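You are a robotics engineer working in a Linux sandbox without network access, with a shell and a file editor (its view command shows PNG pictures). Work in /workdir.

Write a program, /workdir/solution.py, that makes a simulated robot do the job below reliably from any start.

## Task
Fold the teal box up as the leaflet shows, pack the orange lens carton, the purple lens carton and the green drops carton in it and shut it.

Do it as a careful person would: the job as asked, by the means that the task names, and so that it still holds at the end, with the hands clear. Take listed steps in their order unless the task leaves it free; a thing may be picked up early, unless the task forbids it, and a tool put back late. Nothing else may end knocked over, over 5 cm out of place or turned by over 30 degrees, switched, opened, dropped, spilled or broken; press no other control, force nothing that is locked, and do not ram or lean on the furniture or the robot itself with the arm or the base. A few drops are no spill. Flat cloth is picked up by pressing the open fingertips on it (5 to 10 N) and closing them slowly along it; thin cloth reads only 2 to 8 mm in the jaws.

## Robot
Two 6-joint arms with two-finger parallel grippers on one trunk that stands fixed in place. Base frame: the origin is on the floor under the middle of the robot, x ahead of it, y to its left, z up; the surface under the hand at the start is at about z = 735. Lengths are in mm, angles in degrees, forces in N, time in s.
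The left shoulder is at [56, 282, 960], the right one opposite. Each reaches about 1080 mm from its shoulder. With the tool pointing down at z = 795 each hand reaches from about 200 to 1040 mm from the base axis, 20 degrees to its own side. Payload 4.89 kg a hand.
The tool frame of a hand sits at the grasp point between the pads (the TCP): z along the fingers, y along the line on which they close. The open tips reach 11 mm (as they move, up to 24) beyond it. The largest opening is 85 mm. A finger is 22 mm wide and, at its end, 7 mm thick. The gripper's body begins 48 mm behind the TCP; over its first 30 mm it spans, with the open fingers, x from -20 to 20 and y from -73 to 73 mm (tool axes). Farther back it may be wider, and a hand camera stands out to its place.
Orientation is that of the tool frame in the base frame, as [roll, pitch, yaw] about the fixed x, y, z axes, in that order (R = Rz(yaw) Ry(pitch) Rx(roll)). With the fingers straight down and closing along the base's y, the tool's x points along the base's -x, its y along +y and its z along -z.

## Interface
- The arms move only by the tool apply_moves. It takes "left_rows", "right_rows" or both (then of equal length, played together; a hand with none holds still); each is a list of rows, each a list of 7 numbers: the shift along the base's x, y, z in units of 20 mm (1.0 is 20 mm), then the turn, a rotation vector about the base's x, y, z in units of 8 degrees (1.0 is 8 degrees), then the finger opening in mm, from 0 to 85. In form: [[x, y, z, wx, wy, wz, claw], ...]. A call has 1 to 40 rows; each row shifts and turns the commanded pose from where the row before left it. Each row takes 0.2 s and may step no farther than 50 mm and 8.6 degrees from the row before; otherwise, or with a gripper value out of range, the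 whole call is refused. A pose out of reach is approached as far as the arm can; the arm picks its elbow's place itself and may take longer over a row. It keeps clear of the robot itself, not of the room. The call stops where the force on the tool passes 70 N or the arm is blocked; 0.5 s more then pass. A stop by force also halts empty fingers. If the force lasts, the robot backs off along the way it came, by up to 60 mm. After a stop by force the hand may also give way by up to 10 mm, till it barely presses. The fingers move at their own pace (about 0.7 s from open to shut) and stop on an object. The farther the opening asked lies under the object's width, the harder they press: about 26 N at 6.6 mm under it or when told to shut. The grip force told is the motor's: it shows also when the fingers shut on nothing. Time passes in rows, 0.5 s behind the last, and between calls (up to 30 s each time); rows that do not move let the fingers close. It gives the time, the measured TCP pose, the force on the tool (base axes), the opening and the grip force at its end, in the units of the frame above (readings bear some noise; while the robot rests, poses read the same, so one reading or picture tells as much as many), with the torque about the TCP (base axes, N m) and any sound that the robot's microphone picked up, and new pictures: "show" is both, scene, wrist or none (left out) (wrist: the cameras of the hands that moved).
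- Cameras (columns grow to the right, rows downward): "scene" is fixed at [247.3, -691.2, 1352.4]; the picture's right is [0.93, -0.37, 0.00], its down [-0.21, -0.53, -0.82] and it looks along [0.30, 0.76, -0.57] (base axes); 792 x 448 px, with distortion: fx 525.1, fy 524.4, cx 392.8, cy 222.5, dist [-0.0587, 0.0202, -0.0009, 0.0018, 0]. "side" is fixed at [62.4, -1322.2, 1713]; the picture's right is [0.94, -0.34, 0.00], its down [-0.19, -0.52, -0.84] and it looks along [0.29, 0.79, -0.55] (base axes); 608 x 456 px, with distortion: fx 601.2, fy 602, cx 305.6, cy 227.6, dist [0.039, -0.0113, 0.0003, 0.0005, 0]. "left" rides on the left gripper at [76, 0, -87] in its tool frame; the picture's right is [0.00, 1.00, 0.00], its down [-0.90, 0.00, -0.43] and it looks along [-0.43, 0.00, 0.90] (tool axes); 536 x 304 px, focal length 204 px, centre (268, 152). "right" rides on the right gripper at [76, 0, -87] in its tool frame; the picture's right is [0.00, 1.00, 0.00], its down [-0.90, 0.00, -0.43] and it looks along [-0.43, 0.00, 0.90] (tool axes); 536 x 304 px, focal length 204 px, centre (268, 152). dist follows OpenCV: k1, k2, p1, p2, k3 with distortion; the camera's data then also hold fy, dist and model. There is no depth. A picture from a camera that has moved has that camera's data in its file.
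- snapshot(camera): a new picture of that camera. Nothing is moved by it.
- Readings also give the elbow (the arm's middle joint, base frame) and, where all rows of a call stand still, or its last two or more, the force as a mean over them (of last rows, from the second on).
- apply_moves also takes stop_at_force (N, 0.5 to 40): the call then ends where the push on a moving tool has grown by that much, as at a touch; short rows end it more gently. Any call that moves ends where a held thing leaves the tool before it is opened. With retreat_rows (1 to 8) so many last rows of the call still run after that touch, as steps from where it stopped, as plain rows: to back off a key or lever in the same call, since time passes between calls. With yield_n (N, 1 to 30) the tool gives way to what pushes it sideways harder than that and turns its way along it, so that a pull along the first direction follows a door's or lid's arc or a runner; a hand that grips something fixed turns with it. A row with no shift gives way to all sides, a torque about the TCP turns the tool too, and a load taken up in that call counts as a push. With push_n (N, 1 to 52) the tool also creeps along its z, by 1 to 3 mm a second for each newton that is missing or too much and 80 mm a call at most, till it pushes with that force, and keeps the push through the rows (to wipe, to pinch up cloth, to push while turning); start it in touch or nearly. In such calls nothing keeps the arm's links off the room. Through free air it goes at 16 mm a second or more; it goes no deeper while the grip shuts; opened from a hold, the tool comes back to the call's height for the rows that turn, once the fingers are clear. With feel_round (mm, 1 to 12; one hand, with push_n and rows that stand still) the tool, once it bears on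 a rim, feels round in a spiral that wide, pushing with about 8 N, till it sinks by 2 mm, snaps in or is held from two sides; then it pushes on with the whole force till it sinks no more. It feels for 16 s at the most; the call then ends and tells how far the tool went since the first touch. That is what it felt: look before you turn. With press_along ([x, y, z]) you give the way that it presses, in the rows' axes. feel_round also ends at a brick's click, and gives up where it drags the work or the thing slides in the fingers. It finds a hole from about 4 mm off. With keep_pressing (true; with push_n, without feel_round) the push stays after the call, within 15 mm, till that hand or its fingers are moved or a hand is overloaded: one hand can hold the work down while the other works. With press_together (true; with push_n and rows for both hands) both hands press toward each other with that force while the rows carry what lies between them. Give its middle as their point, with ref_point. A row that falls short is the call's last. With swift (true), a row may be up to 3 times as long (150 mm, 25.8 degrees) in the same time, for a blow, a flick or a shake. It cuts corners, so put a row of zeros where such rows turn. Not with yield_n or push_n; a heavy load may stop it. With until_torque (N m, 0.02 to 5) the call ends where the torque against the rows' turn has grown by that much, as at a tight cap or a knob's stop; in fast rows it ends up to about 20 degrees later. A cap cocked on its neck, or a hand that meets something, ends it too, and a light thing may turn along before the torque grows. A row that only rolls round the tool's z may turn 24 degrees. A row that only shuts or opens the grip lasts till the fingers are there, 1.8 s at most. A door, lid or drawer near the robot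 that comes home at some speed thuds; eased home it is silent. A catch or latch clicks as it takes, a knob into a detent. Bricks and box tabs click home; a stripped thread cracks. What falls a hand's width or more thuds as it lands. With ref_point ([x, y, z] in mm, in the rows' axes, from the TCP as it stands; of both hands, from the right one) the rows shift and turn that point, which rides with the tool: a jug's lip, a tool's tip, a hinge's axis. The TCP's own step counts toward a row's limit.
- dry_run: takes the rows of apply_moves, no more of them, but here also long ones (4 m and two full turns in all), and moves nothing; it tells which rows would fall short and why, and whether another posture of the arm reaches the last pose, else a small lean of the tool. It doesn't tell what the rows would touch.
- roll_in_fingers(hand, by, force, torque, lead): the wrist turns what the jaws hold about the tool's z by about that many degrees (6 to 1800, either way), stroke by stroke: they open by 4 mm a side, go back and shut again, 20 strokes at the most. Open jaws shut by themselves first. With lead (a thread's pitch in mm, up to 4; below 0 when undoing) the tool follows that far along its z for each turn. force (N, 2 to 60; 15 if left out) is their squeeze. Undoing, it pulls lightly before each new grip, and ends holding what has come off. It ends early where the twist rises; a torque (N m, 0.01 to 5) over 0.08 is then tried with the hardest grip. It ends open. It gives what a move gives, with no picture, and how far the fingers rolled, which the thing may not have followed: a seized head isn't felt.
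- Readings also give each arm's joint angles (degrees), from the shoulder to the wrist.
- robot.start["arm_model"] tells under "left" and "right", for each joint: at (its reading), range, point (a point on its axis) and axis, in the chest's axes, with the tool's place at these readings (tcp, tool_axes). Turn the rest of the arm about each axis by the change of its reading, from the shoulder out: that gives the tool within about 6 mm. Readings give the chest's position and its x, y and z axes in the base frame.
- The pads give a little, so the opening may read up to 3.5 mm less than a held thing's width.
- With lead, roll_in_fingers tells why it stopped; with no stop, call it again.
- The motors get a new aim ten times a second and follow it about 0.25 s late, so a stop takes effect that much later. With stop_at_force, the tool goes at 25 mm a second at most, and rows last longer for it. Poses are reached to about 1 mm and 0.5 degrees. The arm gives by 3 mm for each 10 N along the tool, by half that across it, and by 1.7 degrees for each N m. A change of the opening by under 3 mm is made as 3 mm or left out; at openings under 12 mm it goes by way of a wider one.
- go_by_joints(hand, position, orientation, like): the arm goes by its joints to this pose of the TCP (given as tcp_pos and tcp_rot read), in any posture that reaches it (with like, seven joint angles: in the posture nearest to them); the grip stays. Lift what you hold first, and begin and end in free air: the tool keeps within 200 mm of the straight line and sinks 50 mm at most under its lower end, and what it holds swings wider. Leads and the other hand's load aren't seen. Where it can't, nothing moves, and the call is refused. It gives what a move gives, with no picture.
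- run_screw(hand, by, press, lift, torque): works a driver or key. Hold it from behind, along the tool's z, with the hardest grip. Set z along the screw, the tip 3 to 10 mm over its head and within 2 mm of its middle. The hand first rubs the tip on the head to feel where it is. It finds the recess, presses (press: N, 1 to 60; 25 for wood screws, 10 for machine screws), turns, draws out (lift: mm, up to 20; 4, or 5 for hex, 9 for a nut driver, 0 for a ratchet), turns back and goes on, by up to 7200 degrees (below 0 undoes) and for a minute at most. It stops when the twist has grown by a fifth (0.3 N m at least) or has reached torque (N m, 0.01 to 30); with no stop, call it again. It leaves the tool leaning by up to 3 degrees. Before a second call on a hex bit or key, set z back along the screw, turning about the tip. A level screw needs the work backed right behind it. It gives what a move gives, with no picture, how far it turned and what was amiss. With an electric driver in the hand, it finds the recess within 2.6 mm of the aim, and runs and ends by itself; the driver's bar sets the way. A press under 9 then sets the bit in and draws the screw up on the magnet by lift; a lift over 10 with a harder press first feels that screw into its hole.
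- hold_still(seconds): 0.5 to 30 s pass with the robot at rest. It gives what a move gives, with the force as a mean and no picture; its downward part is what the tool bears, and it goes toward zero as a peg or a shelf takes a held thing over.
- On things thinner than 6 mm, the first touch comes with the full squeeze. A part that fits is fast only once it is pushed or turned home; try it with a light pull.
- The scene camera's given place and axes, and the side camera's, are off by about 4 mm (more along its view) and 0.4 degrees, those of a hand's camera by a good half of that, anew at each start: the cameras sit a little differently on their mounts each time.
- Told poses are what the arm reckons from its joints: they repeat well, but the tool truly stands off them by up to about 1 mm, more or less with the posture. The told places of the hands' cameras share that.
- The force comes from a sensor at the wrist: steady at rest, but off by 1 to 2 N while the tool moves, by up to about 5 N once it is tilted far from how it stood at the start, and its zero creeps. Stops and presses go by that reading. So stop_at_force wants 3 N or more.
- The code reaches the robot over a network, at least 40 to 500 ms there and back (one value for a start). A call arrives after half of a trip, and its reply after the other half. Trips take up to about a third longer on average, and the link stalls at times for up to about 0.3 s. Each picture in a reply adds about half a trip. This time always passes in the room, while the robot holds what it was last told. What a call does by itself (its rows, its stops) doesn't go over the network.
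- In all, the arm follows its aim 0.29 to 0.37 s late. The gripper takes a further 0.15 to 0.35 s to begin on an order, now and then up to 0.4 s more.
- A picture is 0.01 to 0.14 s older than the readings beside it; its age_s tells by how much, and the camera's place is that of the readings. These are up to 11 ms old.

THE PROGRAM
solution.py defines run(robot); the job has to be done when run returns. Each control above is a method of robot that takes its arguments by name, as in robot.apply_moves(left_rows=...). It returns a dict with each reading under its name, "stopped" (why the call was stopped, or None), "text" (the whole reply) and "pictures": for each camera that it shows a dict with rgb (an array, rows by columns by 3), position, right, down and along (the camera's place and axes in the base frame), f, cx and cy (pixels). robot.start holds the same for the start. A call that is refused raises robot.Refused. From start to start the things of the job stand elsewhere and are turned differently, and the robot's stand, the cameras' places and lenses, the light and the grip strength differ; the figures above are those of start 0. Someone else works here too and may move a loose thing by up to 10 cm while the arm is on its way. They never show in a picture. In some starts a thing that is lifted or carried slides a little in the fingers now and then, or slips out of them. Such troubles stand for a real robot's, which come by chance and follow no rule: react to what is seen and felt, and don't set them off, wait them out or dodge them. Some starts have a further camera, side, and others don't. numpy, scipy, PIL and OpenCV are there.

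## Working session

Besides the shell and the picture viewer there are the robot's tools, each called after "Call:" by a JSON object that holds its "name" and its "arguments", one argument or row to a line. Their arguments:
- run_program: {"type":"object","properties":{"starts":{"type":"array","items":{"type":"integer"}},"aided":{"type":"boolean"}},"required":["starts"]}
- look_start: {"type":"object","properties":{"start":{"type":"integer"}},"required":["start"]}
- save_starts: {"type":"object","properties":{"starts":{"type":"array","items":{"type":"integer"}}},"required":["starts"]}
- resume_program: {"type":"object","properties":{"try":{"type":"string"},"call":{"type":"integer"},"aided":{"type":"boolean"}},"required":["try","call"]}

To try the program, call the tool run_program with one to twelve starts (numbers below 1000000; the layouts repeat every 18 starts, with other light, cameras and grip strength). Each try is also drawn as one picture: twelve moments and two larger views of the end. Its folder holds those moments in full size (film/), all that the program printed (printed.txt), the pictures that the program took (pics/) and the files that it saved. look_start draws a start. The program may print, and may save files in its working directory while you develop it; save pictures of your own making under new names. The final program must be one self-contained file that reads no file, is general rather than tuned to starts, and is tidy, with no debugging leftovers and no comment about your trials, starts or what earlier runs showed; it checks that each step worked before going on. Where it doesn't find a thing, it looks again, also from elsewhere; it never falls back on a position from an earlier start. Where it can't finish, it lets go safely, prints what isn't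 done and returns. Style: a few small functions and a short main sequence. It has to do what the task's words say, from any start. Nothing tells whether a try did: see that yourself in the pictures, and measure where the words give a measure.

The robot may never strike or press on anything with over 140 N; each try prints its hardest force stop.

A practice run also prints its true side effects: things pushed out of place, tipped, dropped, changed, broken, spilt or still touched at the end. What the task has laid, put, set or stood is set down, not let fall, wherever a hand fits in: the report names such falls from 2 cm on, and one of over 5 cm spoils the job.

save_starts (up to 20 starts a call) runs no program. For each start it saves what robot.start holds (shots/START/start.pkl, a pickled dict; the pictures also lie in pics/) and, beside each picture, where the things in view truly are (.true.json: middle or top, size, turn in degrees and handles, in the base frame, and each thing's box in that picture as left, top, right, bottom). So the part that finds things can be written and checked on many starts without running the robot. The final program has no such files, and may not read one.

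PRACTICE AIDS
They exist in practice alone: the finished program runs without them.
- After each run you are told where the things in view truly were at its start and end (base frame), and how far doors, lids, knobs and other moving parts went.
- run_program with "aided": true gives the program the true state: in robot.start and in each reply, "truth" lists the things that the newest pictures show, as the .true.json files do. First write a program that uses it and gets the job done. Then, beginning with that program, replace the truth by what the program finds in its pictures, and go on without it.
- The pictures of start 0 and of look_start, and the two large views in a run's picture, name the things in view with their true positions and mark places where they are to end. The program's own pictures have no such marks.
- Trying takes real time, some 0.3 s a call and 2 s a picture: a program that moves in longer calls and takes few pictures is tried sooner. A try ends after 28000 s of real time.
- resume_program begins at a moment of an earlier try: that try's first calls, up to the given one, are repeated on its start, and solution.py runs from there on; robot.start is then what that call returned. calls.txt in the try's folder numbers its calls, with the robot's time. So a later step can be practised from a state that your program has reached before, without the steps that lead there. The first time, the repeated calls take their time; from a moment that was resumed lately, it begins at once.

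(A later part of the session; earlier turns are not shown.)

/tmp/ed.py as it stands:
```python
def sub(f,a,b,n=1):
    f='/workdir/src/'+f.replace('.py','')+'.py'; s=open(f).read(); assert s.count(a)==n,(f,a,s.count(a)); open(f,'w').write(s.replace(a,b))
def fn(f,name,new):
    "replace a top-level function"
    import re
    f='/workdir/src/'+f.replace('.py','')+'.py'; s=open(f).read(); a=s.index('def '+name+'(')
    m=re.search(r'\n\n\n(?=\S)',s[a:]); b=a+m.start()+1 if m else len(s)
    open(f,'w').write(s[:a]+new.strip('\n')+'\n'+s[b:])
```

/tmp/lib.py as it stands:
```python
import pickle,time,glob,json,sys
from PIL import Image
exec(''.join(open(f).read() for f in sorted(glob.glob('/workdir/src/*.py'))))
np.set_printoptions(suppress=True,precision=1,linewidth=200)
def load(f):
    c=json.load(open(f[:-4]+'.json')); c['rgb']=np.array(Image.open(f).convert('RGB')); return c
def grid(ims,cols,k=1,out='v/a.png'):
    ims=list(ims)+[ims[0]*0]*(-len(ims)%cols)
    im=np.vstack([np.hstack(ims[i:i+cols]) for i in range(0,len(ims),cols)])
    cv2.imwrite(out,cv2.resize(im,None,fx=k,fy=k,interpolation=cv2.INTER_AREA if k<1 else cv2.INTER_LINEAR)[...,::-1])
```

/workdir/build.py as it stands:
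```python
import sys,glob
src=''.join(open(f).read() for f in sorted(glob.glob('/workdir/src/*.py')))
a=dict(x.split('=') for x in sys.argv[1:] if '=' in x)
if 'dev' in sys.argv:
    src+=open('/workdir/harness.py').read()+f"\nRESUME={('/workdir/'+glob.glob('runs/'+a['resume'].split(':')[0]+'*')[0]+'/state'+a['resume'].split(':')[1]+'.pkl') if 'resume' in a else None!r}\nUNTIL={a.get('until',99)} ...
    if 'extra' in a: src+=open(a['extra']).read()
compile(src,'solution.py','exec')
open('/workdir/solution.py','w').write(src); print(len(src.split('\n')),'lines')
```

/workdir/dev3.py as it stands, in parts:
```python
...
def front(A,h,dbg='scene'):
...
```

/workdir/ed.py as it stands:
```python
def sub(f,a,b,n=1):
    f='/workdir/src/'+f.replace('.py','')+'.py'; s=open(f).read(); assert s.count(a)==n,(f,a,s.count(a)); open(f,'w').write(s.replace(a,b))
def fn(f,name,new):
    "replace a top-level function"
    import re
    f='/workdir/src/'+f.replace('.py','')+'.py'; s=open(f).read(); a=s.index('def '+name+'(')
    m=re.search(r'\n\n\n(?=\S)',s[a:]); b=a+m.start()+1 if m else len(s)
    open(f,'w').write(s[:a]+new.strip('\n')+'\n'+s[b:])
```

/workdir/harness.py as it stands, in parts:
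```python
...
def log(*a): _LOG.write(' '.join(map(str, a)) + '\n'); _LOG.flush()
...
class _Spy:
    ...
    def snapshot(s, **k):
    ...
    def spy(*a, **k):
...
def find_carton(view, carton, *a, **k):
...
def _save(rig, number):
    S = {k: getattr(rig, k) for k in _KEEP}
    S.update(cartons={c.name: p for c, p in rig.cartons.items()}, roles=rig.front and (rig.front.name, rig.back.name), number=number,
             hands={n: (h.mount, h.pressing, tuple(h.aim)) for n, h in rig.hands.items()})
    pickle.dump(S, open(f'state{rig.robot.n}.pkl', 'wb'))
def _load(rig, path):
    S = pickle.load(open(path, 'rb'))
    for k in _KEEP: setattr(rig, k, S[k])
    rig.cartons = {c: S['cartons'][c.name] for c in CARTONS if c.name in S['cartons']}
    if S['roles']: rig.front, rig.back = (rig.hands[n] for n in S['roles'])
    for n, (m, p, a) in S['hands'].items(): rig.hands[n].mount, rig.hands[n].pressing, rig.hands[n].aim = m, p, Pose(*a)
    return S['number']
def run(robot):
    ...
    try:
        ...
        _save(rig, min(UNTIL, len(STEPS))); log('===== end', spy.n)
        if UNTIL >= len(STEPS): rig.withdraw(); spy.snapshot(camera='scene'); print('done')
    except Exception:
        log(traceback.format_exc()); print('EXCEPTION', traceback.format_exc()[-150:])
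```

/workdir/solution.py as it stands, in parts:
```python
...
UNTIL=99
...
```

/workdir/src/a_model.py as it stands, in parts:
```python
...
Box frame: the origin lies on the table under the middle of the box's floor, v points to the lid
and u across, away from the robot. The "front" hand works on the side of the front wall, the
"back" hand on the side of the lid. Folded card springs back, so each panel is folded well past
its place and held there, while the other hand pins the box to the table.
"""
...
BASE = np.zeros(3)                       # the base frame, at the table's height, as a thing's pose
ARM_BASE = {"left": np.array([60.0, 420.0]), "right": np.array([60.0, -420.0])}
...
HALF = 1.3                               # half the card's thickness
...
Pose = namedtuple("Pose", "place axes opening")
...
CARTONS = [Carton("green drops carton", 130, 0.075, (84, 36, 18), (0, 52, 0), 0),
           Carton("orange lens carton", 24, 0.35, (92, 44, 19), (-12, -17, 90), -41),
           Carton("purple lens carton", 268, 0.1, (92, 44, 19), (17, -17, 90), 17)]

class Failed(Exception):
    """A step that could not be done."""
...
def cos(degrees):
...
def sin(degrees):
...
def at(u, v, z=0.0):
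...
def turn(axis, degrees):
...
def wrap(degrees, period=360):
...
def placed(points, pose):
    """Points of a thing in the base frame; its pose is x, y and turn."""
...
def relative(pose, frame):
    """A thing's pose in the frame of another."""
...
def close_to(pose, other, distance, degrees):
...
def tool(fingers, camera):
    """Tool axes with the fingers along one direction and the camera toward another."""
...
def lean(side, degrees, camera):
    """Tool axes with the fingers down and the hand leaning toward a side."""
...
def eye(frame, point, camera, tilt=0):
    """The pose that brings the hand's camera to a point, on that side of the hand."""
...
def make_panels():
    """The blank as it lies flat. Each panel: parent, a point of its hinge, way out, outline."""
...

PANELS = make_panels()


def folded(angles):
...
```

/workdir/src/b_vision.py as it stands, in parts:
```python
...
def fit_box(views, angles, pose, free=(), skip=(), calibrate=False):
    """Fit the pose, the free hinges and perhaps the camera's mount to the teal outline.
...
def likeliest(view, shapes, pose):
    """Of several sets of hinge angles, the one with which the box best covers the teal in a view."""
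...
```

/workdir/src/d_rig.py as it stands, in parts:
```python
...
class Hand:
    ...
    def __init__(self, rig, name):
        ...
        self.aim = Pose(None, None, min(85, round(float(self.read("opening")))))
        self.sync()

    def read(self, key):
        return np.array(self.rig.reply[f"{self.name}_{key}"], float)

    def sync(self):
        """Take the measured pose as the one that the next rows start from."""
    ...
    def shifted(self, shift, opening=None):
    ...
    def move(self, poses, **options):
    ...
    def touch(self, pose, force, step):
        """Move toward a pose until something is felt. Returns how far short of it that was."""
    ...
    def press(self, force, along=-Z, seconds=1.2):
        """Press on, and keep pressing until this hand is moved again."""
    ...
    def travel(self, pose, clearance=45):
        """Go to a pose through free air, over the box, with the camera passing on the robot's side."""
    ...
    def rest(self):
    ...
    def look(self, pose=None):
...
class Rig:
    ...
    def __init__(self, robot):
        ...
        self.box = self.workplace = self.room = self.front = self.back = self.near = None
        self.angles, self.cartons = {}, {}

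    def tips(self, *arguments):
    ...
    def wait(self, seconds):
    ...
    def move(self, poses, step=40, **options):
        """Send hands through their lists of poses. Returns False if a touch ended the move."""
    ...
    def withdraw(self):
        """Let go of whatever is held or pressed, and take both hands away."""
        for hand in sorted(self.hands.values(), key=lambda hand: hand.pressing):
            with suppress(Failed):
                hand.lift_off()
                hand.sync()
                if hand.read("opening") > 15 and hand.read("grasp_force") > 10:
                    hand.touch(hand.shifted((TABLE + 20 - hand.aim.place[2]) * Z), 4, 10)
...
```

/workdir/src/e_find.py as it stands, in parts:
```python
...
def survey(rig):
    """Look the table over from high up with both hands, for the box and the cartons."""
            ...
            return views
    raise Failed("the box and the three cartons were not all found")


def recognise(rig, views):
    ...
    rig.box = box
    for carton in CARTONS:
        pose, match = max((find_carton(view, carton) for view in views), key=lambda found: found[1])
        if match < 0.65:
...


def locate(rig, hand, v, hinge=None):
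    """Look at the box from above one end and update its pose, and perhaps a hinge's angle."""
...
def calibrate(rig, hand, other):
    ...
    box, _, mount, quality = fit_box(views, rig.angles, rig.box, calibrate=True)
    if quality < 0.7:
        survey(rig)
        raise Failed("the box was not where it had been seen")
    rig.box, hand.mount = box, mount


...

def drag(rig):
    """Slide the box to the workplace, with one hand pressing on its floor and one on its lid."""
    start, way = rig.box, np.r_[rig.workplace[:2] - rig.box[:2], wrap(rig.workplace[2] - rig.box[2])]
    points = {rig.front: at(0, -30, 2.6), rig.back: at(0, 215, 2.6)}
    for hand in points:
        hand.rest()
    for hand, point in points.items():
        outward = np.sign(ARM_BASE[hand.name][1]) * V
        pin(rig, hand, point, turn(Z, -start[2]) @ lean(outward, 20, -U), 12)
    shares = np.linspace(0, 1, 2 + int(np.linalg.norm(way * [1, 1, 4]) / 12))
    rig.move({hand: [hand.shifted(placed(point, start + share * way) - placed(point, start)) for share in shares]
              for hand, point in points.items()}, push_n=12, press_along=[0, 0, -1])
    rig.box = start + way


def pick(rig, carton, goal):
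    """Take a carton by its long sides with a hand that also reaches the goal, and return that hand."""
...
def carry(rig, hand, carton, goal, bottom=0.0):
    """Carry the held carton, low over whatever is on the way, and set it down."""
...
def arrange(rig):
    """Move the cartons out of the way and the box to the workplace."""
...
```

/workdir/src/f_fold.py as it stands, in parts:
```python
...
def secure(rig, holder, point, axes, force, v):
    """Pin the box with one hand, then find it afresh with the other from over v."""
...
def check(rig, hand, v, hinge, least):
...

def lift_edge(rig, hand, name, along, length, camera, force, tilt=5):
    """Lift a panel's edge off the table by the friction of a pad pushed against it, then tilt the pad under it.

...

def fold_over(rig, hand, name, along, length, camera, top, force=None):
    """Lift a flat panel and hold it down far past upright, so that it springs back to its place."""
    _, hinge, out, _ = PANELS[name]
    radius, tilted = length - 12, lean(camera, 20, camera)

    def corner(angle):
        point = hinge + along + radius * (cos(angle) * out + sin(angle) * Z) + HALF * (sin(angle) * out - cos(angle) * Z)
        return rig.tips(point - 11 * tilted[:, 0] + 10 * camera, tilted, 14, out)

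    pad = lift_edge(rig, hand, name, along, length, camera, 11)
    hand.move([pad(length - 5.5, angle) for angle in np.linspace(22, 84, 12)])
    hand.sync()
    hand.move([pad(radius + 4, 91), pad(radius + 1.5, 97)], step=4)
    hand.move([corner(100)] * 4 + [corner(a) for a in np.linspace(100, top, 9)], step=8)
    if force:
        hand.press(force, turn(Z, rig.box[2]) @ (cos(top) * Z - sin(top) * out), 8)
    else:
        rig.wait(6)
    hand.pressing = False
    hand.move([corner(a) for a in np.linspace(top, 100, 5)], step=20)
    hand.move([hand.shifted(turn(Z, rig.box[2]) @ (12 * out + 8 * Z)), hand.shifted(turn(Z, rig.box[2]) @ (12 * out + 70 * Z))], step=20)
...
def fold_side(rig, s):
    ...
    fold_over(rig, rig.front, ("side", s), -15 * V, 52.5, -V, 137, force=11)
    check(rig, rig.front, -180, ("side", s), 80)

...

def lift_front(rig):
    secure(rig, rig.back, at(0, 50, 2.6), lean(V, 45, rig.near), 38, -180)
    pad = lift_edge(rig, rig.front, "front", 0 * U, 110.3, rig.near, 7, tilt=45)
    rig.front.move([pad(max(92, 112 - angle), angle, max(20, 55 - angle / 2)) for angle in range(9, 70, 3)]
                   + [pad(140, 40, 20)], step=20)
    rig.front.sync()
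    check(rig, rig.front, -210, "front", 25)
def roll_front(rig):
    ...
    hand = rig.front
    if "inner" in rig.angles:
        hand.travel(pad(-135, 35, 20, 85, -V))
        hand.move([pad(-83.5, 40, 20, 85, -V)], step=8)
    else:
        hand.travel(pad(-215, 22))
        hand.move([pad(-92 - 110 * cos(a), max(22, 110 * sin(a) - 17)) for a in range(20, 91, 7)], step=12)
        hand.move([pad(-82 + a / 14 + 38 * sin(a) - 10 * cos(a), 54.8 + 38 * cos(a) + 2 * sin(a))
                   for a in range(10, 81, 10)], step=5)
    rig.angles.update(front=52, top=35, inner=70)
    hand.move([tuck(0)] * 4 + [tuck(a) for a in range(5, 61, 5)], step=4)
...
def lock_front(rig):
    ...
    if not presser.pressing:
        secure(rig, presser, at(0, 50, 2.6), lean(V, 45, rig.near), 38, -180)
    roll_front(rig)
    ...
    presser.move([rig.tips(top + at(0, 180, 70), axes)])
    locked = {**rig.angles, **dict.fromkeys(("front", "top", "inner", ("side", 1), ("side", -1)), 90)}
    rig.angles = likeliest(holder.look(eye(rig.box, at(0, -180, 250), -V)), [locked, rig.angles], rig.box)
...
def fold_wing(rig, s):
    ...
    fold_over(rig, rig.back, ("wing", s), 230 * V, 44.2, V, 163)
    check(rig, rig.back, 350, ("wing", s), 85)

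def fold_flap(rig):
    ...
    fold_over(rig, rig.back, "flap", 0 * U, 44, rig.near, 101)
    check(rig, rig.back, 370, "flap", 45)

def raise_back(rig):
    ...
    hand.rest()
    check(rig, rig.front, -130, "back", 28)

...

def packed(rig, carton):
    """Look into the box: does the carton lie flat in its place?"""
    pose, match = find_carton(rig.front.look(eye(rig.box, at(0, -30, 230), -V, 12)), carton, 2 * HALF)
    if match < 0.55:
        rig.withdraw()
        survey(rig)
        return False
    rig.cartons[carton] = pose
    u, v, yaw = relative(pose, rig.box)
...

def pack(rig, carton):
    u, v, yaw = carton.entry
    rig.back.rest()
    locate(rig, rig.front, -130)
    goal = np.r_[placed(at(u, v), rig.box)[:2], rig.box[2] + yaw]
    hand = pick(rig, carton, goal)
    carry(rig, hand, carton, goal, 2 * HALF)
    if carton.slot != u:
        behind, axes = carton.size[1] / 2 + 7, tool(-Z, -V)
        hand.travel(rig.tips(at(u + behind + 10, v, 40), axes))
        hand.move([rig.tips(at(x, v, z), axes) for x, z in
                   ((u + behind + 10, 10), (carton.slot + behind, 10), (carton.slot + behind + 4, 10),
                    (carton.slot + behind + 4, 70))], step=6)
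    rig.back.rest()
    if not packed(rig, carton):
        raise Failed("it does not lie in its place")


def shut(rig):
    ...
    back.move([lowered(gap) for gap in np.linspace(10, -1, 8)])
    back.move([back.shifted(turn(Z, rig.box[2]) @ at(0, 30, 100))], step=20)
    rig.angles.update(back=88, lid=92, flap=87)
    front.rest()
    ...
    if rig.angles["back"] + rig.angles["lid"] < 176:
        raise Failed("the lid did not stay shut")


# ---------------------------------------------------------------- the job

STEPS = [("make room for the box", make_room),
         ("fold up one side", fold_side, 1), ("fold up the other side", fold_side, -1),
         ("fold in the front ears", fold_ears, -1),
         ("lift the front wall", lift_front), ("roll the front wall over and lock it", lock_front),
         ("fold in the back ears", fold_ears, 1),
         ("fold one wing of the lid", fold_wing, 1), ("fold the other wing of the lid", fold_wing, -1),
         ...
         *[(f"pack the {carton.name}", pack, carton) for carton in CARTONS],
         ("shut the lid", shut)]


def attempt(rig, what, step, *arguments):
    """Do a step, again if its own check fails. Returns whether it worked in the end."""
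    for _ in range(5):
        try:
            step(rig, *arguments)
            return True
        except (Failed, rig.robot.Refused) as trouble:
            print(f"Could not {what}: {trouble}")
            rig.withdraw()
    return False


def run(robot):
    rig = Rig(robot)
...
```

```bash
cd /workdir; python3 - <<'E'
exec(open('/tmp/ed.py').read())
fn('f_fold','secure','''def secure(rig, holder, point, axes, force, v, *hinges):
    """Pin the box with one hand, then find it afresh with the other from over v."""
    if not close_to(rig.box, rig.workplace, 40, 10):
        arrange(rig)
    worker, expected = rig.back if holder is rig.front else rig.front, rig.box
    worker.travel(eye(rig.box, at(0, v, 250), np.sign(v) * V))
    pin(rig, holder, point, axes, force)
    locate(rig, worker, v, *hinges)
    if not close_to(rig.box, expected, 10, 4):
        raise Failed("the box has moved")
''')
fn('f_fold','check','''def check(rig, hand, v, least, *hinges):
    locate(rig, hand, v, *hinges)
    angle = sum(rig.angles[hinge] for hinge in hinges)
    if angle < least:
        raise Failed(f"it sprang back to {angle:.0f} degrees")
''')
fn('f_fold','lift_edge','''def lift_edge(rig, hand, name, along, length, camera, beyond):
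    """Push a pad against a panel's edge so that it grips, and raise the panel by it.

    The pad then goes on through further places, given as radius and angle about the hinge."""
    _, hinge, out, _ = PANELS[name]
    axes = lean(out, 5, camera)

    def pad(radius, angle, z):
        return rig.tips(hinge + along + radius * (cos(angle) * out + sin(angle) * Z) + (z - HALF) * Z, axes, 50, out)

    hand.travel(pad(length + 8, 0, 6))
    z = hand.touch(pad(length + 8, 0, -5), 3, 1) - 5
    hand.move([pad(length - 4, 0, z)], step=4)
    if rig.angles.get(name, 0) < 8:
        hand.move([pad(length - 4, angle, z) for angle in np.r_[0, 0, 0, 0:19:3.5]],
                  push_n=11, press_along=(turn(Z, rig.box[2]) @ -out).tolist())
    hand.move([pad(length - 5, angle, z) for angle in np.linspace(22, 82, 12)] + [pad(*to, z) for to in beyond], step=6)
''')
fn('f_fold','fold_over','''def fold_over(rig, hand, name, along, length, camera, top, force=None):
    """Lift a flat panel and hold it down far past upright, so that it springs back to its place."""
    _, hinge, out, _ = PANELS[name]
    radius, tilted, heading = length - 12, lean(camera, 20, camera), turn(Z, rig.box[2])

    def corner(angle):
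        point = radius * (cos(angle) * out + sin(angle) * Z) + HALF * (sin(angle) * out - cos(angle) * Z)
        return rig.tips(hinge + along + point - 11 * tilted[:, 0] + 10 * camera, tilted, 14, out)

    lift_edge(rig, hand, name, along, length, camera, [(radius + 4, 91), (radius + 1, 97)])
    hand.move([corner(100)] * 4 + [corner(a) for a in np.linspace(100, top, 9)], step=8)
    if force:
        hand.press(force, heading @ (cos(top) * Z - sin(top) * out), 8)
        hand.pressing = False
        hand.sync()
    else:
        rig.wait(6)
    hand.move([corner(a) for a in np.linspace(top, 100, 5)], step=20)
    hand.move([hand.shifted(heading @ (12 * out + z * Z)) for z in (8, 70)], step=20)
''')
sub('f_fold','check(rig, rig.front, -180, ("side", s), 80)','check(rig, rig.front, -180, 80, ("side", s))')
sub('f_fold','check(rig, rig.back, 350, ("wing", s), 85)','check(rig, rig.back, 350, 87, ("wing", s))')
sub('f_fold','check(rig, rig.back, 370, "flap", 45)','check(rig, rig.back, 370, 45, "flap")')
sub('f_fold','check(rig, rig.front, -130, "back", 28)','check(rig, rig.front, -130, 28, "back")')
fn('f_fold','lift_front','''def lift_front(rig):
    """Crease the front wall's inner half, so that a finger gets under it."""
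    secure(rig, rig.back, at(0, 50, 2.6), lean(V, 45, rig.near), 38, -180)
    lift_edge(rig, rig.front, "inner", 3 * V, 53.3, rig.near, [(60, 78), (85, 50)])
    check(rig, rig.front, -210, 22, *FRONT)
''')
sub('f_fold','''    if "inner" in rig.angles:
''','''    if rig.angles["front"] > 35:
''')
sub('f_fold','''        hand.travel(pad(-215, 22))
        hand.move([pad(-92 - 110 * cos(a), max(22, 110 * sin(a) - 17)) for a in range(20, 91, 7)], step=12)
        hand.move([pad(-82 + a / 14 + 38 * sin(a) - 10 * cos(a), 54.8 + 38 * cos(a) + 2 * sin(a))
                   for a in range(10, 81, 10)], step=5)
''','''        hand.travel(pad(-215, 12, opening=20))
        hand.move([pad(-92 - 102 * cos(a), 102 * sin(a) - 17, opening=min(49, a)) for a in range(20, 91, 7)], step=12)
        hand.move([pad(-82 + a / 14 + 38 * sin(a) - 10 * cos(a), 54.8 + 38 * cos(a) + 2 * sin(a))
                   for a in range(40, 81, 10)], step=5)
''')
sub('f_fold','secure(rig, presser, at(0, 50, 2.6), lean(V, 45, rig.near), 38, -180)','secure(rig, presser, at(0, 50, 2.6), lean(V, 45, rig.near), 38, -210, *FRONT)')
sub('f_fold','dict.fromkeys(("front", "top", "inner", ("side", 1), ("side", -1)), 90)','dict.fromkeys((*FRONT, ("side", 1), ("side", -1)), 90)')
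sub('a_model','PANELS = make_panels()\n','PANELS = make_panels()\nFRONT = ("inner", "top", "front")\n')
sub('a_model','''(-12, -17, 90), -41)''','''(12, -17, 90), 42)''')
sub('a_model','''(17, -17, 90), 17)''','''(-17, -17, 90), -17)''')
sub('a_model','''and u across, away from the robot. The "front" hand works on the side of the front wall, the
"back" hand on the side of the lid. Folded card springs back, so each panel is folded well past
its place and held there, while the other hand pins the box to the table.''','''and u across. The "front" hand works on the side of the front wall, the "back" hand on the side
of the lid. Folded card springs back, so each panel is folded well past its place and held there,
while the other hand pins the box to the table.''')
fn('f_fold','packed','''def packed(rig, carton):
    """Look into the box: does the carton lie flat in its place?"""
    pose, match = find_carton(rig.front.look(eye(rig.box, at(0, -30, 230), -V, 12)), carton, 2 * HALF)
    if match < 0.55:
        return False
    u, v, yaw = relative(pose, rig.box)
    return abs(u - carton.slot) < 5 and abs(v - carton.entry[1]) < 5 and abs(wrap(yaw - carton.entry[2], 180)) < 6
''')
fn('f_fold','pack','''def pack(rig, carton):
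    u, v, yaw = carton.entry
    rig.back.rest()
    locate(rig, rig.front, -130)
    goal = np.r_[placed(at(u, v), rig.box)[:2], rig.box[2] + yaw]
    hand = pick(rig, carton, goal)
    carry(rig, hand, carton, goal, 2 * HALF)
    if carton.slot != u:
        start, end = (x - carton.size[1] / 2 - 11 for x in (u - 8, carton.slot))
        hand.travel(rig.tips(at(start, v, 40), tool(-Z, -V)))
        hand.move([rig.tips(at(x, v, z), tool(-Z, -V)) for x, z in ((start, 10), (end, 10), (end - 4, 10), (end - 4, 70))],
                  step=6)
    rig.back.rest()
    if not packed(rig, carton):
        raise Failed("it does not lie in its place")
    del rig.cartons[carton]
''')
sub('f_fold','''    back.move([back.shifted(turn(Z, rig.box[2]) @ at(0, 30, 100))], step=20)
''','''    back.move([back.shifted(z * Z) for z in (20, 100)], step=20)
''')
fn('f_fold','attempt','''def attempt(rig, what, step, *arguments):
    """Do a step; if it goes wrong, let go, look at everything afresh and try again."""
    for number in range(5):
        try:
            if number:
                survey(rig)
            step(rig, *arguments)
            return True
        except (Failed, rig.robot.Refused) as trouble:
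            print(f"Could not {what}: {trouble}")
            rig.withdraw()
    return False
''')
sub('f_fold','''    rig.withdraw()
    print("The box is folded''','''    with suppress(Failed):
        for hand in rig.hands.values():
            hand.travel(hand.home)
    print("The box is folded''')
sub('d_rig','''        self.sync()

    def read''','''        self.sync()
        self.home = self.aim

    def read''')
sub('d_rig','''self.angles, self.cartons = {}, {}''','''self.angles = {}
        self.cartons = dict.fromkeys(CARTONS)    # those not packed yet, with their poses''')
sub('e_find','''    for carton in CARTONS:
        pose, match = max''','''    for carton in rig.cartons:
        pose, match = max''')
sub('e_find','"the box and the three cartons were not all found"','"the box and the cartons were not all found"')
fn('e_find','locate','''def locate(rig, hand, v, *hinges):
    """Look at the box from above one end and update its pose, and perhaps some hinges' angles."""
    view, angles = hand.look(eye(rig.box, at(0, v, 250), np.sign(v) * V)), {**dict.fromkeys(hinges, 0), **rig.angles}
    if hinges:
        angles = likeliest(view, [{**angles, hinges[0]: angle} for angle in range(0, 121, 10)], rig.box)
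    box, angles, _, quality = fit_box([view], angles, rig.box, hinges)
    if quality < 0.5:
        raise Failed("the box was not where it had been seen")
    rig.box, rig.angles = box, angles
''')
sub('e_find','''    if quality < 0.7:
        survey(rig)
''','''    if quality < 0.7:
''')
fn('e_find','pin','''def feel(rig, hand, point, axes):
    """Set shut fingertips down on a point of the box."""
    hand.travel(rig.tips(at(*point[:2], 70), axes))
    if not 2 < hand.touch(rig.tips(point - 6 * Z, axes), 5, 10) < 14:
        raise Failed("the box was not felt where it had been seen")


def pin(rig, hand, point, axes, force):
    """Hold the box down on the table."""
    feel(rig, hand, point, axes)
    hand.press(force)
''')
fn('e_find','drag','''def drag(rig):
    """Slide the box to the workplace, with one hand pressing on its floor and one on its lid."""
    start, way = rig.box, np.r_[rig.workplace[:2] - rig.box[:2], wrap(rig.workplace[2] - rig.box[2])]
    points = {rig.front: at(0, -30, 2.6), rig.back: at(0, 215, 2.6)}
    for hand in points:
        hand.rest()
    for hand, point in points.items():
        feel(rig, hand, point, turn(Z, -start[2]) @ lean(np.sign(ARM_BASE[hand.name][1]) * V, 20, -U))
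        hand.pressing = True
    shares = np.r_[0, 0, np.linspace(0, 1, 2 + int(np.linalg.norm(way * [1, 1, 4]) / 8))]
    rig.move({hand: [hand.shifted(placed(point - 4 * Z, start + share * way) - placed(point, start)) for share in shares]
              for hand, point in points.items()})
    rig.box = start + way
''')
s=open('harness.py').read()
s=s.replace("cartons={c.name: p for c, p in rig.cartons.items()}","cartons={c.name: p for c, p in rig.cartons.items()}, homes={n: tuple(h.home) for n, h in rig.hands.items()}")
s=s.replace("    return S['number']","    for n, h in S.get('homes', {'left': (at(561, 271, 980), tool(-Z, U), 85), 'right': (at(707, -315, 1002), tool(-Z, U), 85)}).items(): rig.hands[n].home = Pose(*h)\n    return S['number']")
s=s.replace("if UNTIL >= len(STEPS): rig.withdraw(); spy.snapshot(camera='scene'); print('done')","if UNTIL >= len(STEPS): [h.travel(h.home) for h in rig.hands.values()]; spy.snapshot(camera='scene'); print('done')")
open('harness.py','w').write(s)
E
python3 - <<'E'
import sys; sys.path.insert(0,'/workdir')
exec(open('/tmp/lib.py').read())
import pickle
for s in range(18):
    try:
        S=pickle.load(open(f'/workdir/shots/{s}/start.pkl','rb')); print(s,S['left_tcp_pos'],S['left_tcp_rot'],S['right_tcp_pos'],S['right_tcp_rot'])
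    except Exception as e: print(s,e)
E
```

```text
0 [561.2, 271.1, 980.0] [-180.0, 0.0, 180.0] [707.2, -315.2, 1002.6] [180.0, 0.0, -180.0]
1 [550.1, 107.6, 1012.4] [-180.0, 0.0, -180.0] [558.3, -320.9, 1024.6] [180.0, -0.1, 179.9]
2 [587.7, 189.6, 1007.2] [-179.9, -0.1, -179.9] [617.5, -405.1, 1067.2] [180.0, -0.1, 180.0]
3 [550.4, 104.8, 1005.0] [180.0, 0.0, -180.0] [533.9, -445.9, 1068.6] [-180.0, 0.0, -180.0]
4 [513.0, 391.1, 1059.5] [-180.0, 0.0, 180.0] [554.7, -82.8, 1041.2] [-180.0, 0.1, 180.0]
5 [602.1, 193.2, 1026.5] [180.0, 0.0, -179.9] [597.4, -350.6, 1038.2] [-180.0, 0.0, 180.0]
6 [680.8, 399.1, 968.2] [180.0, 0.0, 179.9] [541.4, -144.6, 1021.2] [-180.0, 0.0, 180.0]
7 [591.8, 351.0, 991.8] [180.0, 0.0, 180.0] [546.6, -123.8, 1017.7] [180.0, 0.0, -180.0]
8 [564.0, 451.7, 1060.6] [180.0, -0.1, -179.9] [601.6, -99.6, 1015.9] [180.0, 0.0, -180.0]
9 [542.6, 141.5, 1063.3] [179.9, 0.0, -179.9] [519.4, -397.7, 971.8] [180.0, 0.1, -179.9]
10 [520.3, 427.8, 1019.0] [180.0, 0.0, -179.9] [553.2, -92.2, 1006.6] [180.0, -0.1, 180.0]
11 [645.7, 322.9, 974.7] [-179.9, -0.1, -179.9] [605.7, -175.4, 987.9] [-180.0, 0.0, -180.0]
12 [688.6, 204.7, 978.7] [180.0, 0.1, 180.0] [521.6, -298.2, 988.6] [180.0, 0.0, -180.0]
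13 [539.2, 153.7, 1014.8] [-180.0, 0.0, -180.0] [568.7, -246.6, 1040.4] [180.0, 0.0, -180.0]
14 [509.1, 376.3, 985.8] [180.0, -0.1, 180.0] [643.1, -169.7, 987.1] [180.0, 0.0, -180.0]
15 [530.3, 182.1, 1062.1] [180.0, 0.0, 180.0] [669.3, -368.2, 1008.5] [-179.8, 0.0, -179.9]
16 [732.6, 334.0, 968.4] [-180.0, 0.0, -180.0] [488.5, -275.6, 1071.2] [-180.0, 0.0, 179.9]
17 [527.0, 190.7, 976.0] [180.0, 0.0, -180.0] [676.5, -242.7, 1012.4] [179.9, 0.0, -180.0]
```

```bash
cd /workdir; python3 - <<'E'
exec(open('/tmp/ed.py').read())
sub('d_rig','''        self.home = self.aim
''','')
sub('f_fold','''    with suppress(Failed):
        for hand in rig.hands.values():
            hand.travel(hand.home)
''','')
sub('f_fold','''        raise Failed("the lid did not stay shut")
''','''        raise Failed("the lid did not stay shut")


def stand_clear(rig):
    for name, hand in rig.hands.items():
        hand.travel(tips(BASE, at(580, 0.7 * ARM_BASE[name][1], 320), tool(-Z, -U), 85))
''')
sub('f_fold','''("shut the lid", shut)]''','''("shut the lid", shut), ("take the hands away", stand_clear)]''')
s=open('harness.py').read()
s=s.replace(", homes={n: tuple(h.home) for n, h in rig.hands.items()}","")
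import re
s=re.sub(r"    for n, h in S.get\('homes'.*\n","",s)
s=s.replace("[h.travel(h.home) for h in rig.hands.values()]; ","")
open('harness.py','w').write(s)
E
cat > /tmp/x1.py <<'E'
WATCH = ('lift_edge', 'roll_front')
_fe = fold_ears
def fold_ears(rig, e):
    global WATCH
    WATCH = ()
    _fe(rig, e)
STEPS[6] = ('ears', fold_ears, 1)
E
python3 build.py; timeout 300 python3 mock.py | tail -5; python3 build.py dev resume=037_start2:212 extra=/tmp/x1.py && python3 -c "import solution"; rm -f log.txt
```

```text
1015 lines
Could not fold one wing of the lid: it sprang back to 87 degrees
Could not fold one wing of the lid: it sprang back to 87 degrees
Could not fold one wing of the lid: it sprang back to 87 degrees
Not done: fold one wing of the lid, fold the other wing of the lid, fold the lid's flap, raise the back wall, pack the green drops carton, pack the orange lens carton, pack the purple lens carton, shut the lid, take the hands away
t 785.6999999999994
1109 lines
```

Call:
{"name": "resume_program", "arguments": {
  "try": "037_start2",
  "call": 212,
  "aided": true
}}

```text
start 2: the program ran to its end; ended at 1077 s after 125 calls; force stops 0; side effects: none; picture: runs/042_start2/film.png
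truly, at the start (base frame, mm): teal box middle [452.0, 145.0, 736.0], turned 1.0 degrees; orange lens carton middle [559.0, -322.0, 744.0], turned 42.0 degrees; teal box inside top [452.0, 146.0, 738.0], turned 1.0 degrees; purple lens carton middle [389.0, -286.0, 744.0], turned -69.0 degrees; green drops carton middle [567.0, -116.0, 744.0], turned -111.0 degrees; teal box right side middle [556.0, 146.0, 736.0], turned to -0.0 degrees (shut 90.0, open 0.0); teal box right back ear middle [554.0, 253.0, 736.0], turned to 0.0 degrees (shut 90.0, open 0.0); teal box back wall middle [451.0, 253.0, 736.0], turned to -0.0 degrees (shut 90.0, open 0.0); teal box right front ear middle [557.0, 38.0, 736.0], turned to -0.0 degrees (shut 90.0, open 0.0); teal box right lid wing middle [543.0, 360.0, 736.0], turned to 0.0 degrees (shut 90.0, open 0.0); box leaflet middle [813.0, 43.0, 868.0], turned -85.0 degrees; teal box front wall middle [454.0, 36.0, 736.0], turned to -0.0 degrees (shut 90.0, open 0.0); teal box lid middle [450.0, 356.0, 736.0], turned to 0.0 degrees (shut 90.0, open 0.0); teal box wall top middle [454.0, 6.0, 736.0], turned to -0.0 degrees (shut 90.0, open 0.0); teal box left side middle [349.0, 144.0, 736.0], turned to -0.0 degrees (shut 90.0, open 0.0); teal box left back ear middle [348.0, 251.0, 736.0], turned to 0.0 degrees (shut 90.0, open 0.0)
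truly, at the end (base frame, mm): teal box middle [469.0, -19.0, 736.0], turned 0.0 degrees; orange lens carton middle [545.0, -391.0, 744.0], turned 90.0 degrees; teal box inside top [469.0, -17.0, 738.0], turned 0.0 degrees; purple lens carton middle [401.0, -396.0, 744.0], turned 90.0 degrees; green drops carton middle [735.0, -270.0, 744.0], turned -90.0 degrees; teal box lid flap middle [469.0, 291.0, 737.0], turned to 0.6 degrees (shut 90.0, open 0.0); teal box inner wall middle [469.0, -182.0, 752.0], turned to 32.9 degrees (shut 90.0, open 0.0); teal box lid middle [469.0, 192.0, 737.0], turned to -0.2 degrees (shut 90.0, open 0.0); teal box left lid wing middle [376.0, 196.0, 737.0], turned to 0.7 degrees (shut 90.0, open 0.0); teal box right lid wing middle [561.0, 196.0, 737.0], turned to 0.6 degrees (shut 90.0, open 0.0)
truly, parts that move: teal box right side turns from 90 (shut) to 0 (open) degrees: -0 at the start, -0 to 85.2 on the way, 76.1 at the end; teal box right back ear turns from 90 (shut) to 0 (open) degrees: 0 at the start, -8 to 0 on the way, -7.9 at the end; teal box back wall turns from 90 (shut) to 0 (open) degrees: -0 at the start, -0 to 0.5 on the way, 0.2 at the end; teal box right front ear turns from 90 (shut) to 0 (open) degrees: -0 at the start, -0 to 88.1 on the way, 70.9 at the end; teal box right lid wing turns from 90 (shut) to 0 (open) degrees: 0 at the start, 0 to 0.7 on the way, 0.6 at the end; teal box front wall turns from 90 (shut) to 0 (open) degrees: -0 at the start, -0.1 to 0.7 on the way, 0.3 at the end; teal box lid turns from 90 (shut) to 0 (open) degrees: 0 at the start, -0.6 to 0.2 on the way, -0.2 at the end; teal box wall top turns from 90 (shut) to 0 (open) degrees: -0 at the start, -0 to 7.7 on the way, 0.8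 at the end
Could not roll the front wall over and lock it: its tabs did not catch
Could not roll the front wall over and lock it: the box was not where it had been seen
Could not roll the front wall over and lock it: its tabs did not catch
Could not roll the front wall over and lock it: the box and the cartons were not all found
Could not roll the front wall over and lock it: the box and the cartons were not all found
Not done: roll the front wall over and lock it
```

```bash
cd /workdir; cat > brief.sh <<'E'
# usage: brief.sh <run dir> [from-pattern]  -- compact log
cat $1/log.txt | awk -v p="${2:-=====}" '$0~p{f=1} f' | sed -E 's/ [opg]\[[0-9-]+, [0-9-]+, 744\]-?[0-9]+//g; s/ (LBE|RBE|LFE|RFE|LS|RS)=(8[6-9]|9[0-2])//g; s/\.0([],  ])/\1/g; s/  +/ /g' | grep -v "travel<\|lift_off<\|withdraw\|<pin\|<feel" | cut -c1-${3:-190}
E
bash brief.sh $(ls -d runs/*/ | tail -1) | awk '/===== 6/{s=1} /===== 7/{s=0} /===== 10/{s=1} /===== 12/{s=0} !s'
```

```text
===== 4 lift the front wall state 212
219 SNAP right [467, -21, 736] 0 LBE=-2 LS=84 RBE=-8 RS=85
 fit_box [466.8 -20.6 0.1] q0.93 1.2s
221 t544 touch<lift_edge:751 r[ -0.6 -175.7 2.7] F[-0.5 1. 0.9] g50.3 e5.5 TOUCH
 > [467, -21, 736] 0 LBE=-2 LS=84 RBE=-8 RS=85
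222 t545 lift_edge:752 r[ 0. -166.5 3. ] F[ 0.8 -8.4 0.7] g51.7/4 e3 
 > [467, -21, 736] 0 LBE=-2 LS=84 RBE=-8 RS=85
223 t548 lift_edge:754 r[ 0.4 -163.3 18.3] F[ -0.6 -10.3 2.2] g52.0/6 e2 
 > [468, -20, 736] 0 IW=8 LBE=-2 LS=84 RBE=-8 RS=85 WT=8
224 t553 lift_edge:756 r[ 0.3 -168.4 68. ] F[-0.1 1.2 0.6] g50.3 e0.4 
 > [468, -20, 736] 0 IW=33 LBE=-2 LS=84 RBE=-8 RS=85
226 SNAP right [468, -20, 736] 0 IW=33 LBE=-2 LS=84 RBE=-8 RS=85
 fit_box [467.5 -20.3 -0. ] q0.91 inner=60.7 top=-29.5 front=3.7 1.8s
===== 5 roll the front wall over and lock it state 226
228 t569 roll_front:843 r[ -19.4 -115.4 76.7] F[-1.8 1.4 1.4] g48.5 e0.8 
 > [468, -20, 736] 0 IW=33 LBE=-2 LS=84 RBE=-8 RS=85
229 t572 roll_front:844 r[-20.1 -63.9 54.9] F[-0.2 1.9 1. ] g48.5 e0.3 
 > [468, -20, 736] 0 IW=33 LBE=-2 LS=84 RBE=-8 RS=85
230 t576 roll_front:847 r[-19.9 -70.2 23.7] F[-0.7 0.1 0.7] g28.1 e0.5 
 > [468, -20, 736] 0 IW=33 LBE=-2 LS=84 RBE=-8 RS=85
231 t579 roll_front:848 r[-19.8 -69.4 7.3] F[-0.1 0.6 0.5] g28.1 e0.3 
 > [468, -20, 736] 0 IW=33 LBE=-2 LS=84 RBE=-8 RS=85
232 t582 roll_front:849 r[-19.6 -78.5 7.7] F[0.1 1.2 0.9] g10 e0.4 
 > [468, -20, 736] 0 IW=33 LBE=-2 LS=84 RBE=-8 RS=85
234 t586 lock_front:860 l[ 49.9 -77.2 76.2] F[ 2.1 -0.2 -0.9] g0.0/27 e0.5 
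235 t588 touch<lock_front:861 l[ 50.4 -77.6 57.6] F[ 3.1 -0.6 -0.1] g0.0/26 e7.7 TOUCH
236 t590 press<lock_front:862 l[ 53.9 -76.8 44.7] F[ 6.3 -2.5 25.2] g0.0/26 e12.7 
237 t594 lock_front:863 r[-19.9 -78.8 77.9] F[-0. 0.9 0.3] g24 e0.4 
239 t597 lock_front:865 l[ 49.8 102.9 126.3] F[ 2.8 -0.3 -0.3] g0.0/27 e0.5 
241 SNAP right [468, -20, 736] 0 IW=33 LBE=-2 RBE=-8 RFE=71 RS=83
### Could not roll the front wall over and lock it: its tabs did not catch
248 t618 survey:565 l[-28.2 545.1 355.3] F[-0.5 -0.2 -0.5] g85.2 e0.8 | r[ -29. -505.3 354.2] F[-0.3 -0. 0.9] g85.2 e0.5 
249 t621 survey:567 l[-29.2 271.8 340.6] F[1.2 1.4 0.7] g85.2 e0.7 | r[ -29.1 -231.5 340.6] F[-0.6 -0. 1.8] g85.2 e0.6 
250 SNAP left [468, -20, 736] 0 IW=33 LBE=-2 RBE=-8 RFE=71
251 SNAP right [468, -20, 736] 0 IW=33 LBE=-2 RBE=-8 RFE=71
252 t624 survey:567 l[209.4 272.3 352.4] F[-0. 0.1 -0.2] g85.2 e1 | r[ 209.3 -231.8 352.7] F[-0.1 0.7 0.5] g85.2 e0.8 
253 SNAP left [468, -20, 736] 0 IW=33 RBE=-8 RFE=71 RS=83
254 SNAP right [468, -20, 736] 0 IW=33 RBE=-8 RFE=71 RS=83
 fit_box [466.5 -20.8 -0.3] q0.58 4.0s
 fit_box [468.7 133. 177.4] q0.28 5.2s
 fit_box [466.5 7.5 -0.4] q0.40 7.5s
 fit_box [466.4 7.6 -0.4] q0.40 7.7s
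260 SNAP right [468, -20, 736] 0 IW=33 LBE=-2 LS=84 RBE=-8 RFE=71 RS=83
 fit_box [468.4 -10.1 0.1] q0.41 inner=103.5 top=-19.1 front=68.3 2.6s
### Could not roll the front wall over and lock it: the box was not where it had been seen
268 t691 survey:565 l[-30.2 517.7 354.8] F[-0.4 1. -0.5] g84.8 e0.5 | r[ -22.5 -532.2 354.8] F[ 0. -0.2 0.7] g85.2 e0.7 
269 t694 survey:567 l[-30.1 244.5 340.8] F[0.6 1.7 0.6] g84.8 e0.2 | r[ -26.2 -259.7 340.5] F[ 0.1 -0.1 1.4] g85.2 e0.7 
270 SNAP left [468, -20, 736] 0 IW=33 LBE=-2 RBE=-8 RFE=71
271 SNAP right [468, -20, 736] 0 IW=33 LBE=-2 RBE=-8 RFE=71
272 t696 survey:567 l[208. 247. 352.6] F[-0.2 0.7 -0.4] g84.8 e1 | r[ 211.6 -258. 353. ] F[-0.5 0.1 0.9] g85.2 e0.5 
273 SNAP left [468, -20, 736] 0 IW=33 RBE=-8 RFE=71 RS=83
274 SNAP right [468, -20, 736] 0 IW=33 RBE=-8 RFE=71 RS=83
 fit_box [466.6 -20.5 -0.2] q0.57 6.0s
 fit_box [469.2 133.7 177.4] q0.25 7.6s
 fit_box [466.5 8.4 -0.4] q0.38 7.3s
 fit_box [466.5 8.8 -0.4] q0.38 7.1s
275 t729 survey:567 l[ 69. 413.3 340.4] F[0.7 0.3 0.7] g84.8 e0.6 | r[ 74.8 -426.8 340.9] F[-0.6 -0.2 1.7] g85.2 e0.4 
276 SNAP left [468, -20, 736] 0 IW=33 RFE=71
277 SNAP right [468, -20, 736] 0 IW=33 RFE=71
 fit_box [467.5 -20.6 0. ] q0.58 8.8s
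 fit_box [467.1 27.7 -0.2] q0.30 11.3s
 fit_box [467. 8.6 -0.2] q0.35 10.7s
 fit_box [467. 15.9 -0.2] q0.33 10.5s
278 t762 survey:567 l[290.2 162.9 340.4] F[ 1. 1.1 -0.5] g84.8 e0.5 | r[ 292.8 -173.3 340.7] F[-0.8 0.3 2.1] g85.2 e0.2 
279 SNAP left [468, -20, 736] 0 IW=33 RBE=-8 RFE=71 RS=83
280 SNAP right [468, -20, 736] 0 IW=33 RBE=-8 RFE=71 RS=83
 fit_box [467.3 -20.4 -0.1] q0.60 12.7s
286 SNAP right [469, -20, 736] 0 IW=33 LBE=-2 LS=84 RBE=-8 RFE=71 RS=83
 fit_box [468.7 -19.2 -0. ] q0.56 inner=96.1 top=66.3 front=3.1 2.7s
288 t809 roll_front:843 r[ -19.8 -114.8 76.7] F[-0.9 0.5 2.1] g48.5 e0.3 
 > [469, -19, 736] 0 IW=33 LBE=-2 LS=84 RBE=-8 RFE=71 RS=83
289 t812 roll_front:844 r[-19.6 -64.1 54.8] F[-0.8 1.4 2.3] g48.5 e0.6 
 > [469, -19, 736] 0 IW=33 LBE=-2 LS=84 RBE=-8 RFE=71 RS=83
290 t816 roll_front:847 r[-20.3 -69.9 24.2] F[0.1 0.2 1.8] g28.1 e0.8 
 > [469, -19, 736] 0 IW=33 LBE=-2 LS=84 RBE=-8 RFE=71 RS=83
291 t819 roll_front:848 r[-19.3 -69.2 6.5] F[-0. 0.3 2.2] g28.1 e0.8 
 > [469, -19, 736] 0 IW=33 LBE=-2 LS=84 RBE=-8 RFE=71 RS=83
292 t822 roll_front:849 r[-19.8 -78.1 8.1] F[-0.4 0.5 1.6] g10 e0.7 
 > [469, -19, 736] 0 IW=33 LBE=-2 LS=84 RBE=-8 RFE=71 RS=83
294 t826 lock_front:860 l[ 50.5 -77.9 76.2] F[ 3.1 0.1 -0.5] g0.0/25 e1.2 
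295 t828 touch<lock_front:861 l[ 50.3 -77.7 50.1] F[ 2.7 -0.2 -0.3] g0.0/26 e0.8 
296 t830 press<lock_front:862 l[ 55. -77.1 42.9] F[ 6.8 -2.6 27.1] g0.0/25 e7.7 
297 t834 lock_front:863 r[-19.3 -79.3 77.8] F[-0. 0.2 1.7] g24 e1.2 
299 t837 lock_front:865 l[ 50.4 102.6 126.4] F[ 2. 0.1 -1. ] g0.0/26 e0.6 
301 SNAP right [469, -19, 736] 0 IW=33 LBE=-2 RBE=-8 RFE=71 RS=76
### Could not roll the front wall over and lock it: its tabs did not catch
308 t858 survey:565 l[-28.5 544.3 354.4] F[ 1.1 0.4 -1.1] g85.2 e0.2 | r[ -28.5 -505.5 354.2] F[-0.7 -0.2 1.6] g85.2 e0.7 
309 t860 survey:567 l[-31.1 270.8 340.2] F[1.5 0.5 0.1] g85.2 e0.8 | r[ -30.1 -232.9 340.4] F[-0.2 -0.4 2.2] g85.2 e0.6 
310 SNAP left [469, -19, 736] 0 IW=33 LBE=-2 RBE=-8 RFE=71
311 SNAP right [469, -19, 736] 0 IW=33 LBE=-2 RBE=-8 RFE=71
312 t863 survey:567 l[207.1 271.4 352.6] F[0.4 0. 0.5] g85.2 e0 | r[ 207.8 -232.8 352.6] F[-0. 0.5 1.9] g85.2 e0.3 
313 SNAP left [469, -19, 736] 0 IW=33 RBE=-8 RFE=71 RS=76
314 SNAP right [469, -19, 736] 0 IW=33 RBE=-8 RFE=71 RS=76
 fit_box [469.8 -21. 0.6] q0.52 7.3s
 fit_box [473.3 132.8 177.4] q0.25 7.2s
 fit_box [469.4 13.1 0.8] q0.40 7.6s
 fit_box [469.4 12.7 0.8] q0.40 7.5s
315 t895 survey:567 l[ 69.3 439.3 340.5] F[ 0.6 0.7 -0.2] g85.2 e0.5 | r[ 70.2 -400.4 340.6] F[-0.4 0.6 2.5] g85.2 e0.8 
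316 SNAP left [469, -19, 736] 0 IW=33 RFE=71
317 SNAP right [469, -19, 736] 0 IW=33 RFE=71
 fit_box [469.8 -20.7 0.5] q0.50 8.6s
 fit_box [470.8 44.8 0. ] q0.26 11.6s
 fit_box [470.7 21. 0. ] q0.33 11.3s
 fit_box [470.7 26.7 0. ] q0.32 12.0s
318 t928 survey:567 l[288.8 187.6 340.4] F[ 0.5 1.2 -0.2] g85.2 e0.6 | r[ 290.5 -148. 340.8] F[-0.3 0.1 1.6] g85.2 e1.3 
319 SNAP left [469, -19, 736] 0 IW=33 RBE=-8 RFE=71 RS=76
320 SNAP right [469, -19, 736] 0 IW=33 RBE=-8 RFE=71 RS=76
 fit_box [469.8 -20.5 0.5] q0.51 9.4s
 fit_box [470.6 39.1 0.3] q0.25 13.5s
 fit_box [469.8 19.3 0.8] q0.31 10.2s
 fit_box [469.9 22. 0.9] q0.30 9.3s
### Could not roll the front wall over and lock it: the box and the cartons were not all found
323 t968 survey:565 l[-29.3 543.3 355.5] F[ 0.1 0.7 -0.3] g85.2 e1 | r[ -28.2 -505.5 354.6] F[0.6 0.7 0.4] g85.2 e0.3 
324 t970 survey:567 l[-30.8 272. 341.8] F[ 1.1 0.8 -0.5] g85.2 e1.3 | r[ -30.7 -233.5 340.2] F[0.4 0.2 1.9] g85.2 e0.9 
325 SNAP left [469, -19, 736] 0 IW=33 LBE=-2 RBE=-8 RFE=71
326 SNAP right [469, -19, 736] 0 IW=33 LBE=-2 RBE=-8 RFE=71
327 t973 survey:567 l[207.2 272. 353.3] F[ 0.3 0.8 -0.2] g85.2 e0.9 | r[ 208. -233. 352.4] F[-0.1 0.5 1.1] g85.2 e0.6 
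328 SNAP left [469, -19, 736] 0 IW=33 RBE=-8 RFE=71 RS=76
329 SNAP right [469, -19, 736] 0 IW=33 RBE=-8 RFE=71 RS=76
 fit_box [469.9 -20.6 0.5] q0.55 5.5s
 fit_box [473. 133.1 177.7] q0.26 7.7s
 fit_box [470. 12. 0.7] q0.38 7.7s
 fit_box [470. 11.3 0.7] q0.39 7.1s
330 t1005 survey:567 l[ 68.9 439.9 341.2] F[ 0.4 1.6 -0.1] g85.2 e0.8 | r[ 69.4 -401.2 340.9] F[-0.3 0.2 1.6] g85.2 e0.5 
331 SNAP left [469, -19, 736] 0 IW=33 RFE=71
332 SNAP right [469, -19, 736] 0 IW=33 RFE=71
 fit_box [469.9 -20.6 0.5] q0.53 9.5s
 fit_box [470.8 41.6 0.1] q0.26 10.9s
 fit_box [470.8 20.9 0.1] q0.33 12.4s
 fit_box [470.9 27.6 0. ] q0.31 11.2s
333 t1038 survey:567 l[289.1 187.9 341.2] F[ 0.1 0.9 -0.2] g85.2 e0.6 | r[ 289.7 -148.6 340.5] F[0.1 0.1 1.6] g85.2 e0.4 
334 SNAP left [469, -19, 736] 0 IW=33 RBE=-8 RFE=71 RS=76
335 SNAP right [469, -19, 736] 0 IW=33 RBE=-8 RFE=71 RS=76
 fit_box [469.9 -20.3 0.5] q0.54 11.8s
 fit_box [470.8 34.2 0.2] q0.26 15.3s
 fit_box [470.1 18.1 0.8] q0.30 15.0s
 fit_box [470.5 27.5 0.4] q0.30 12.4s
### Could not roll the front wall over and lock it: the box and the cartons were not all found
### Not done: roll the front wall over and lock it
```

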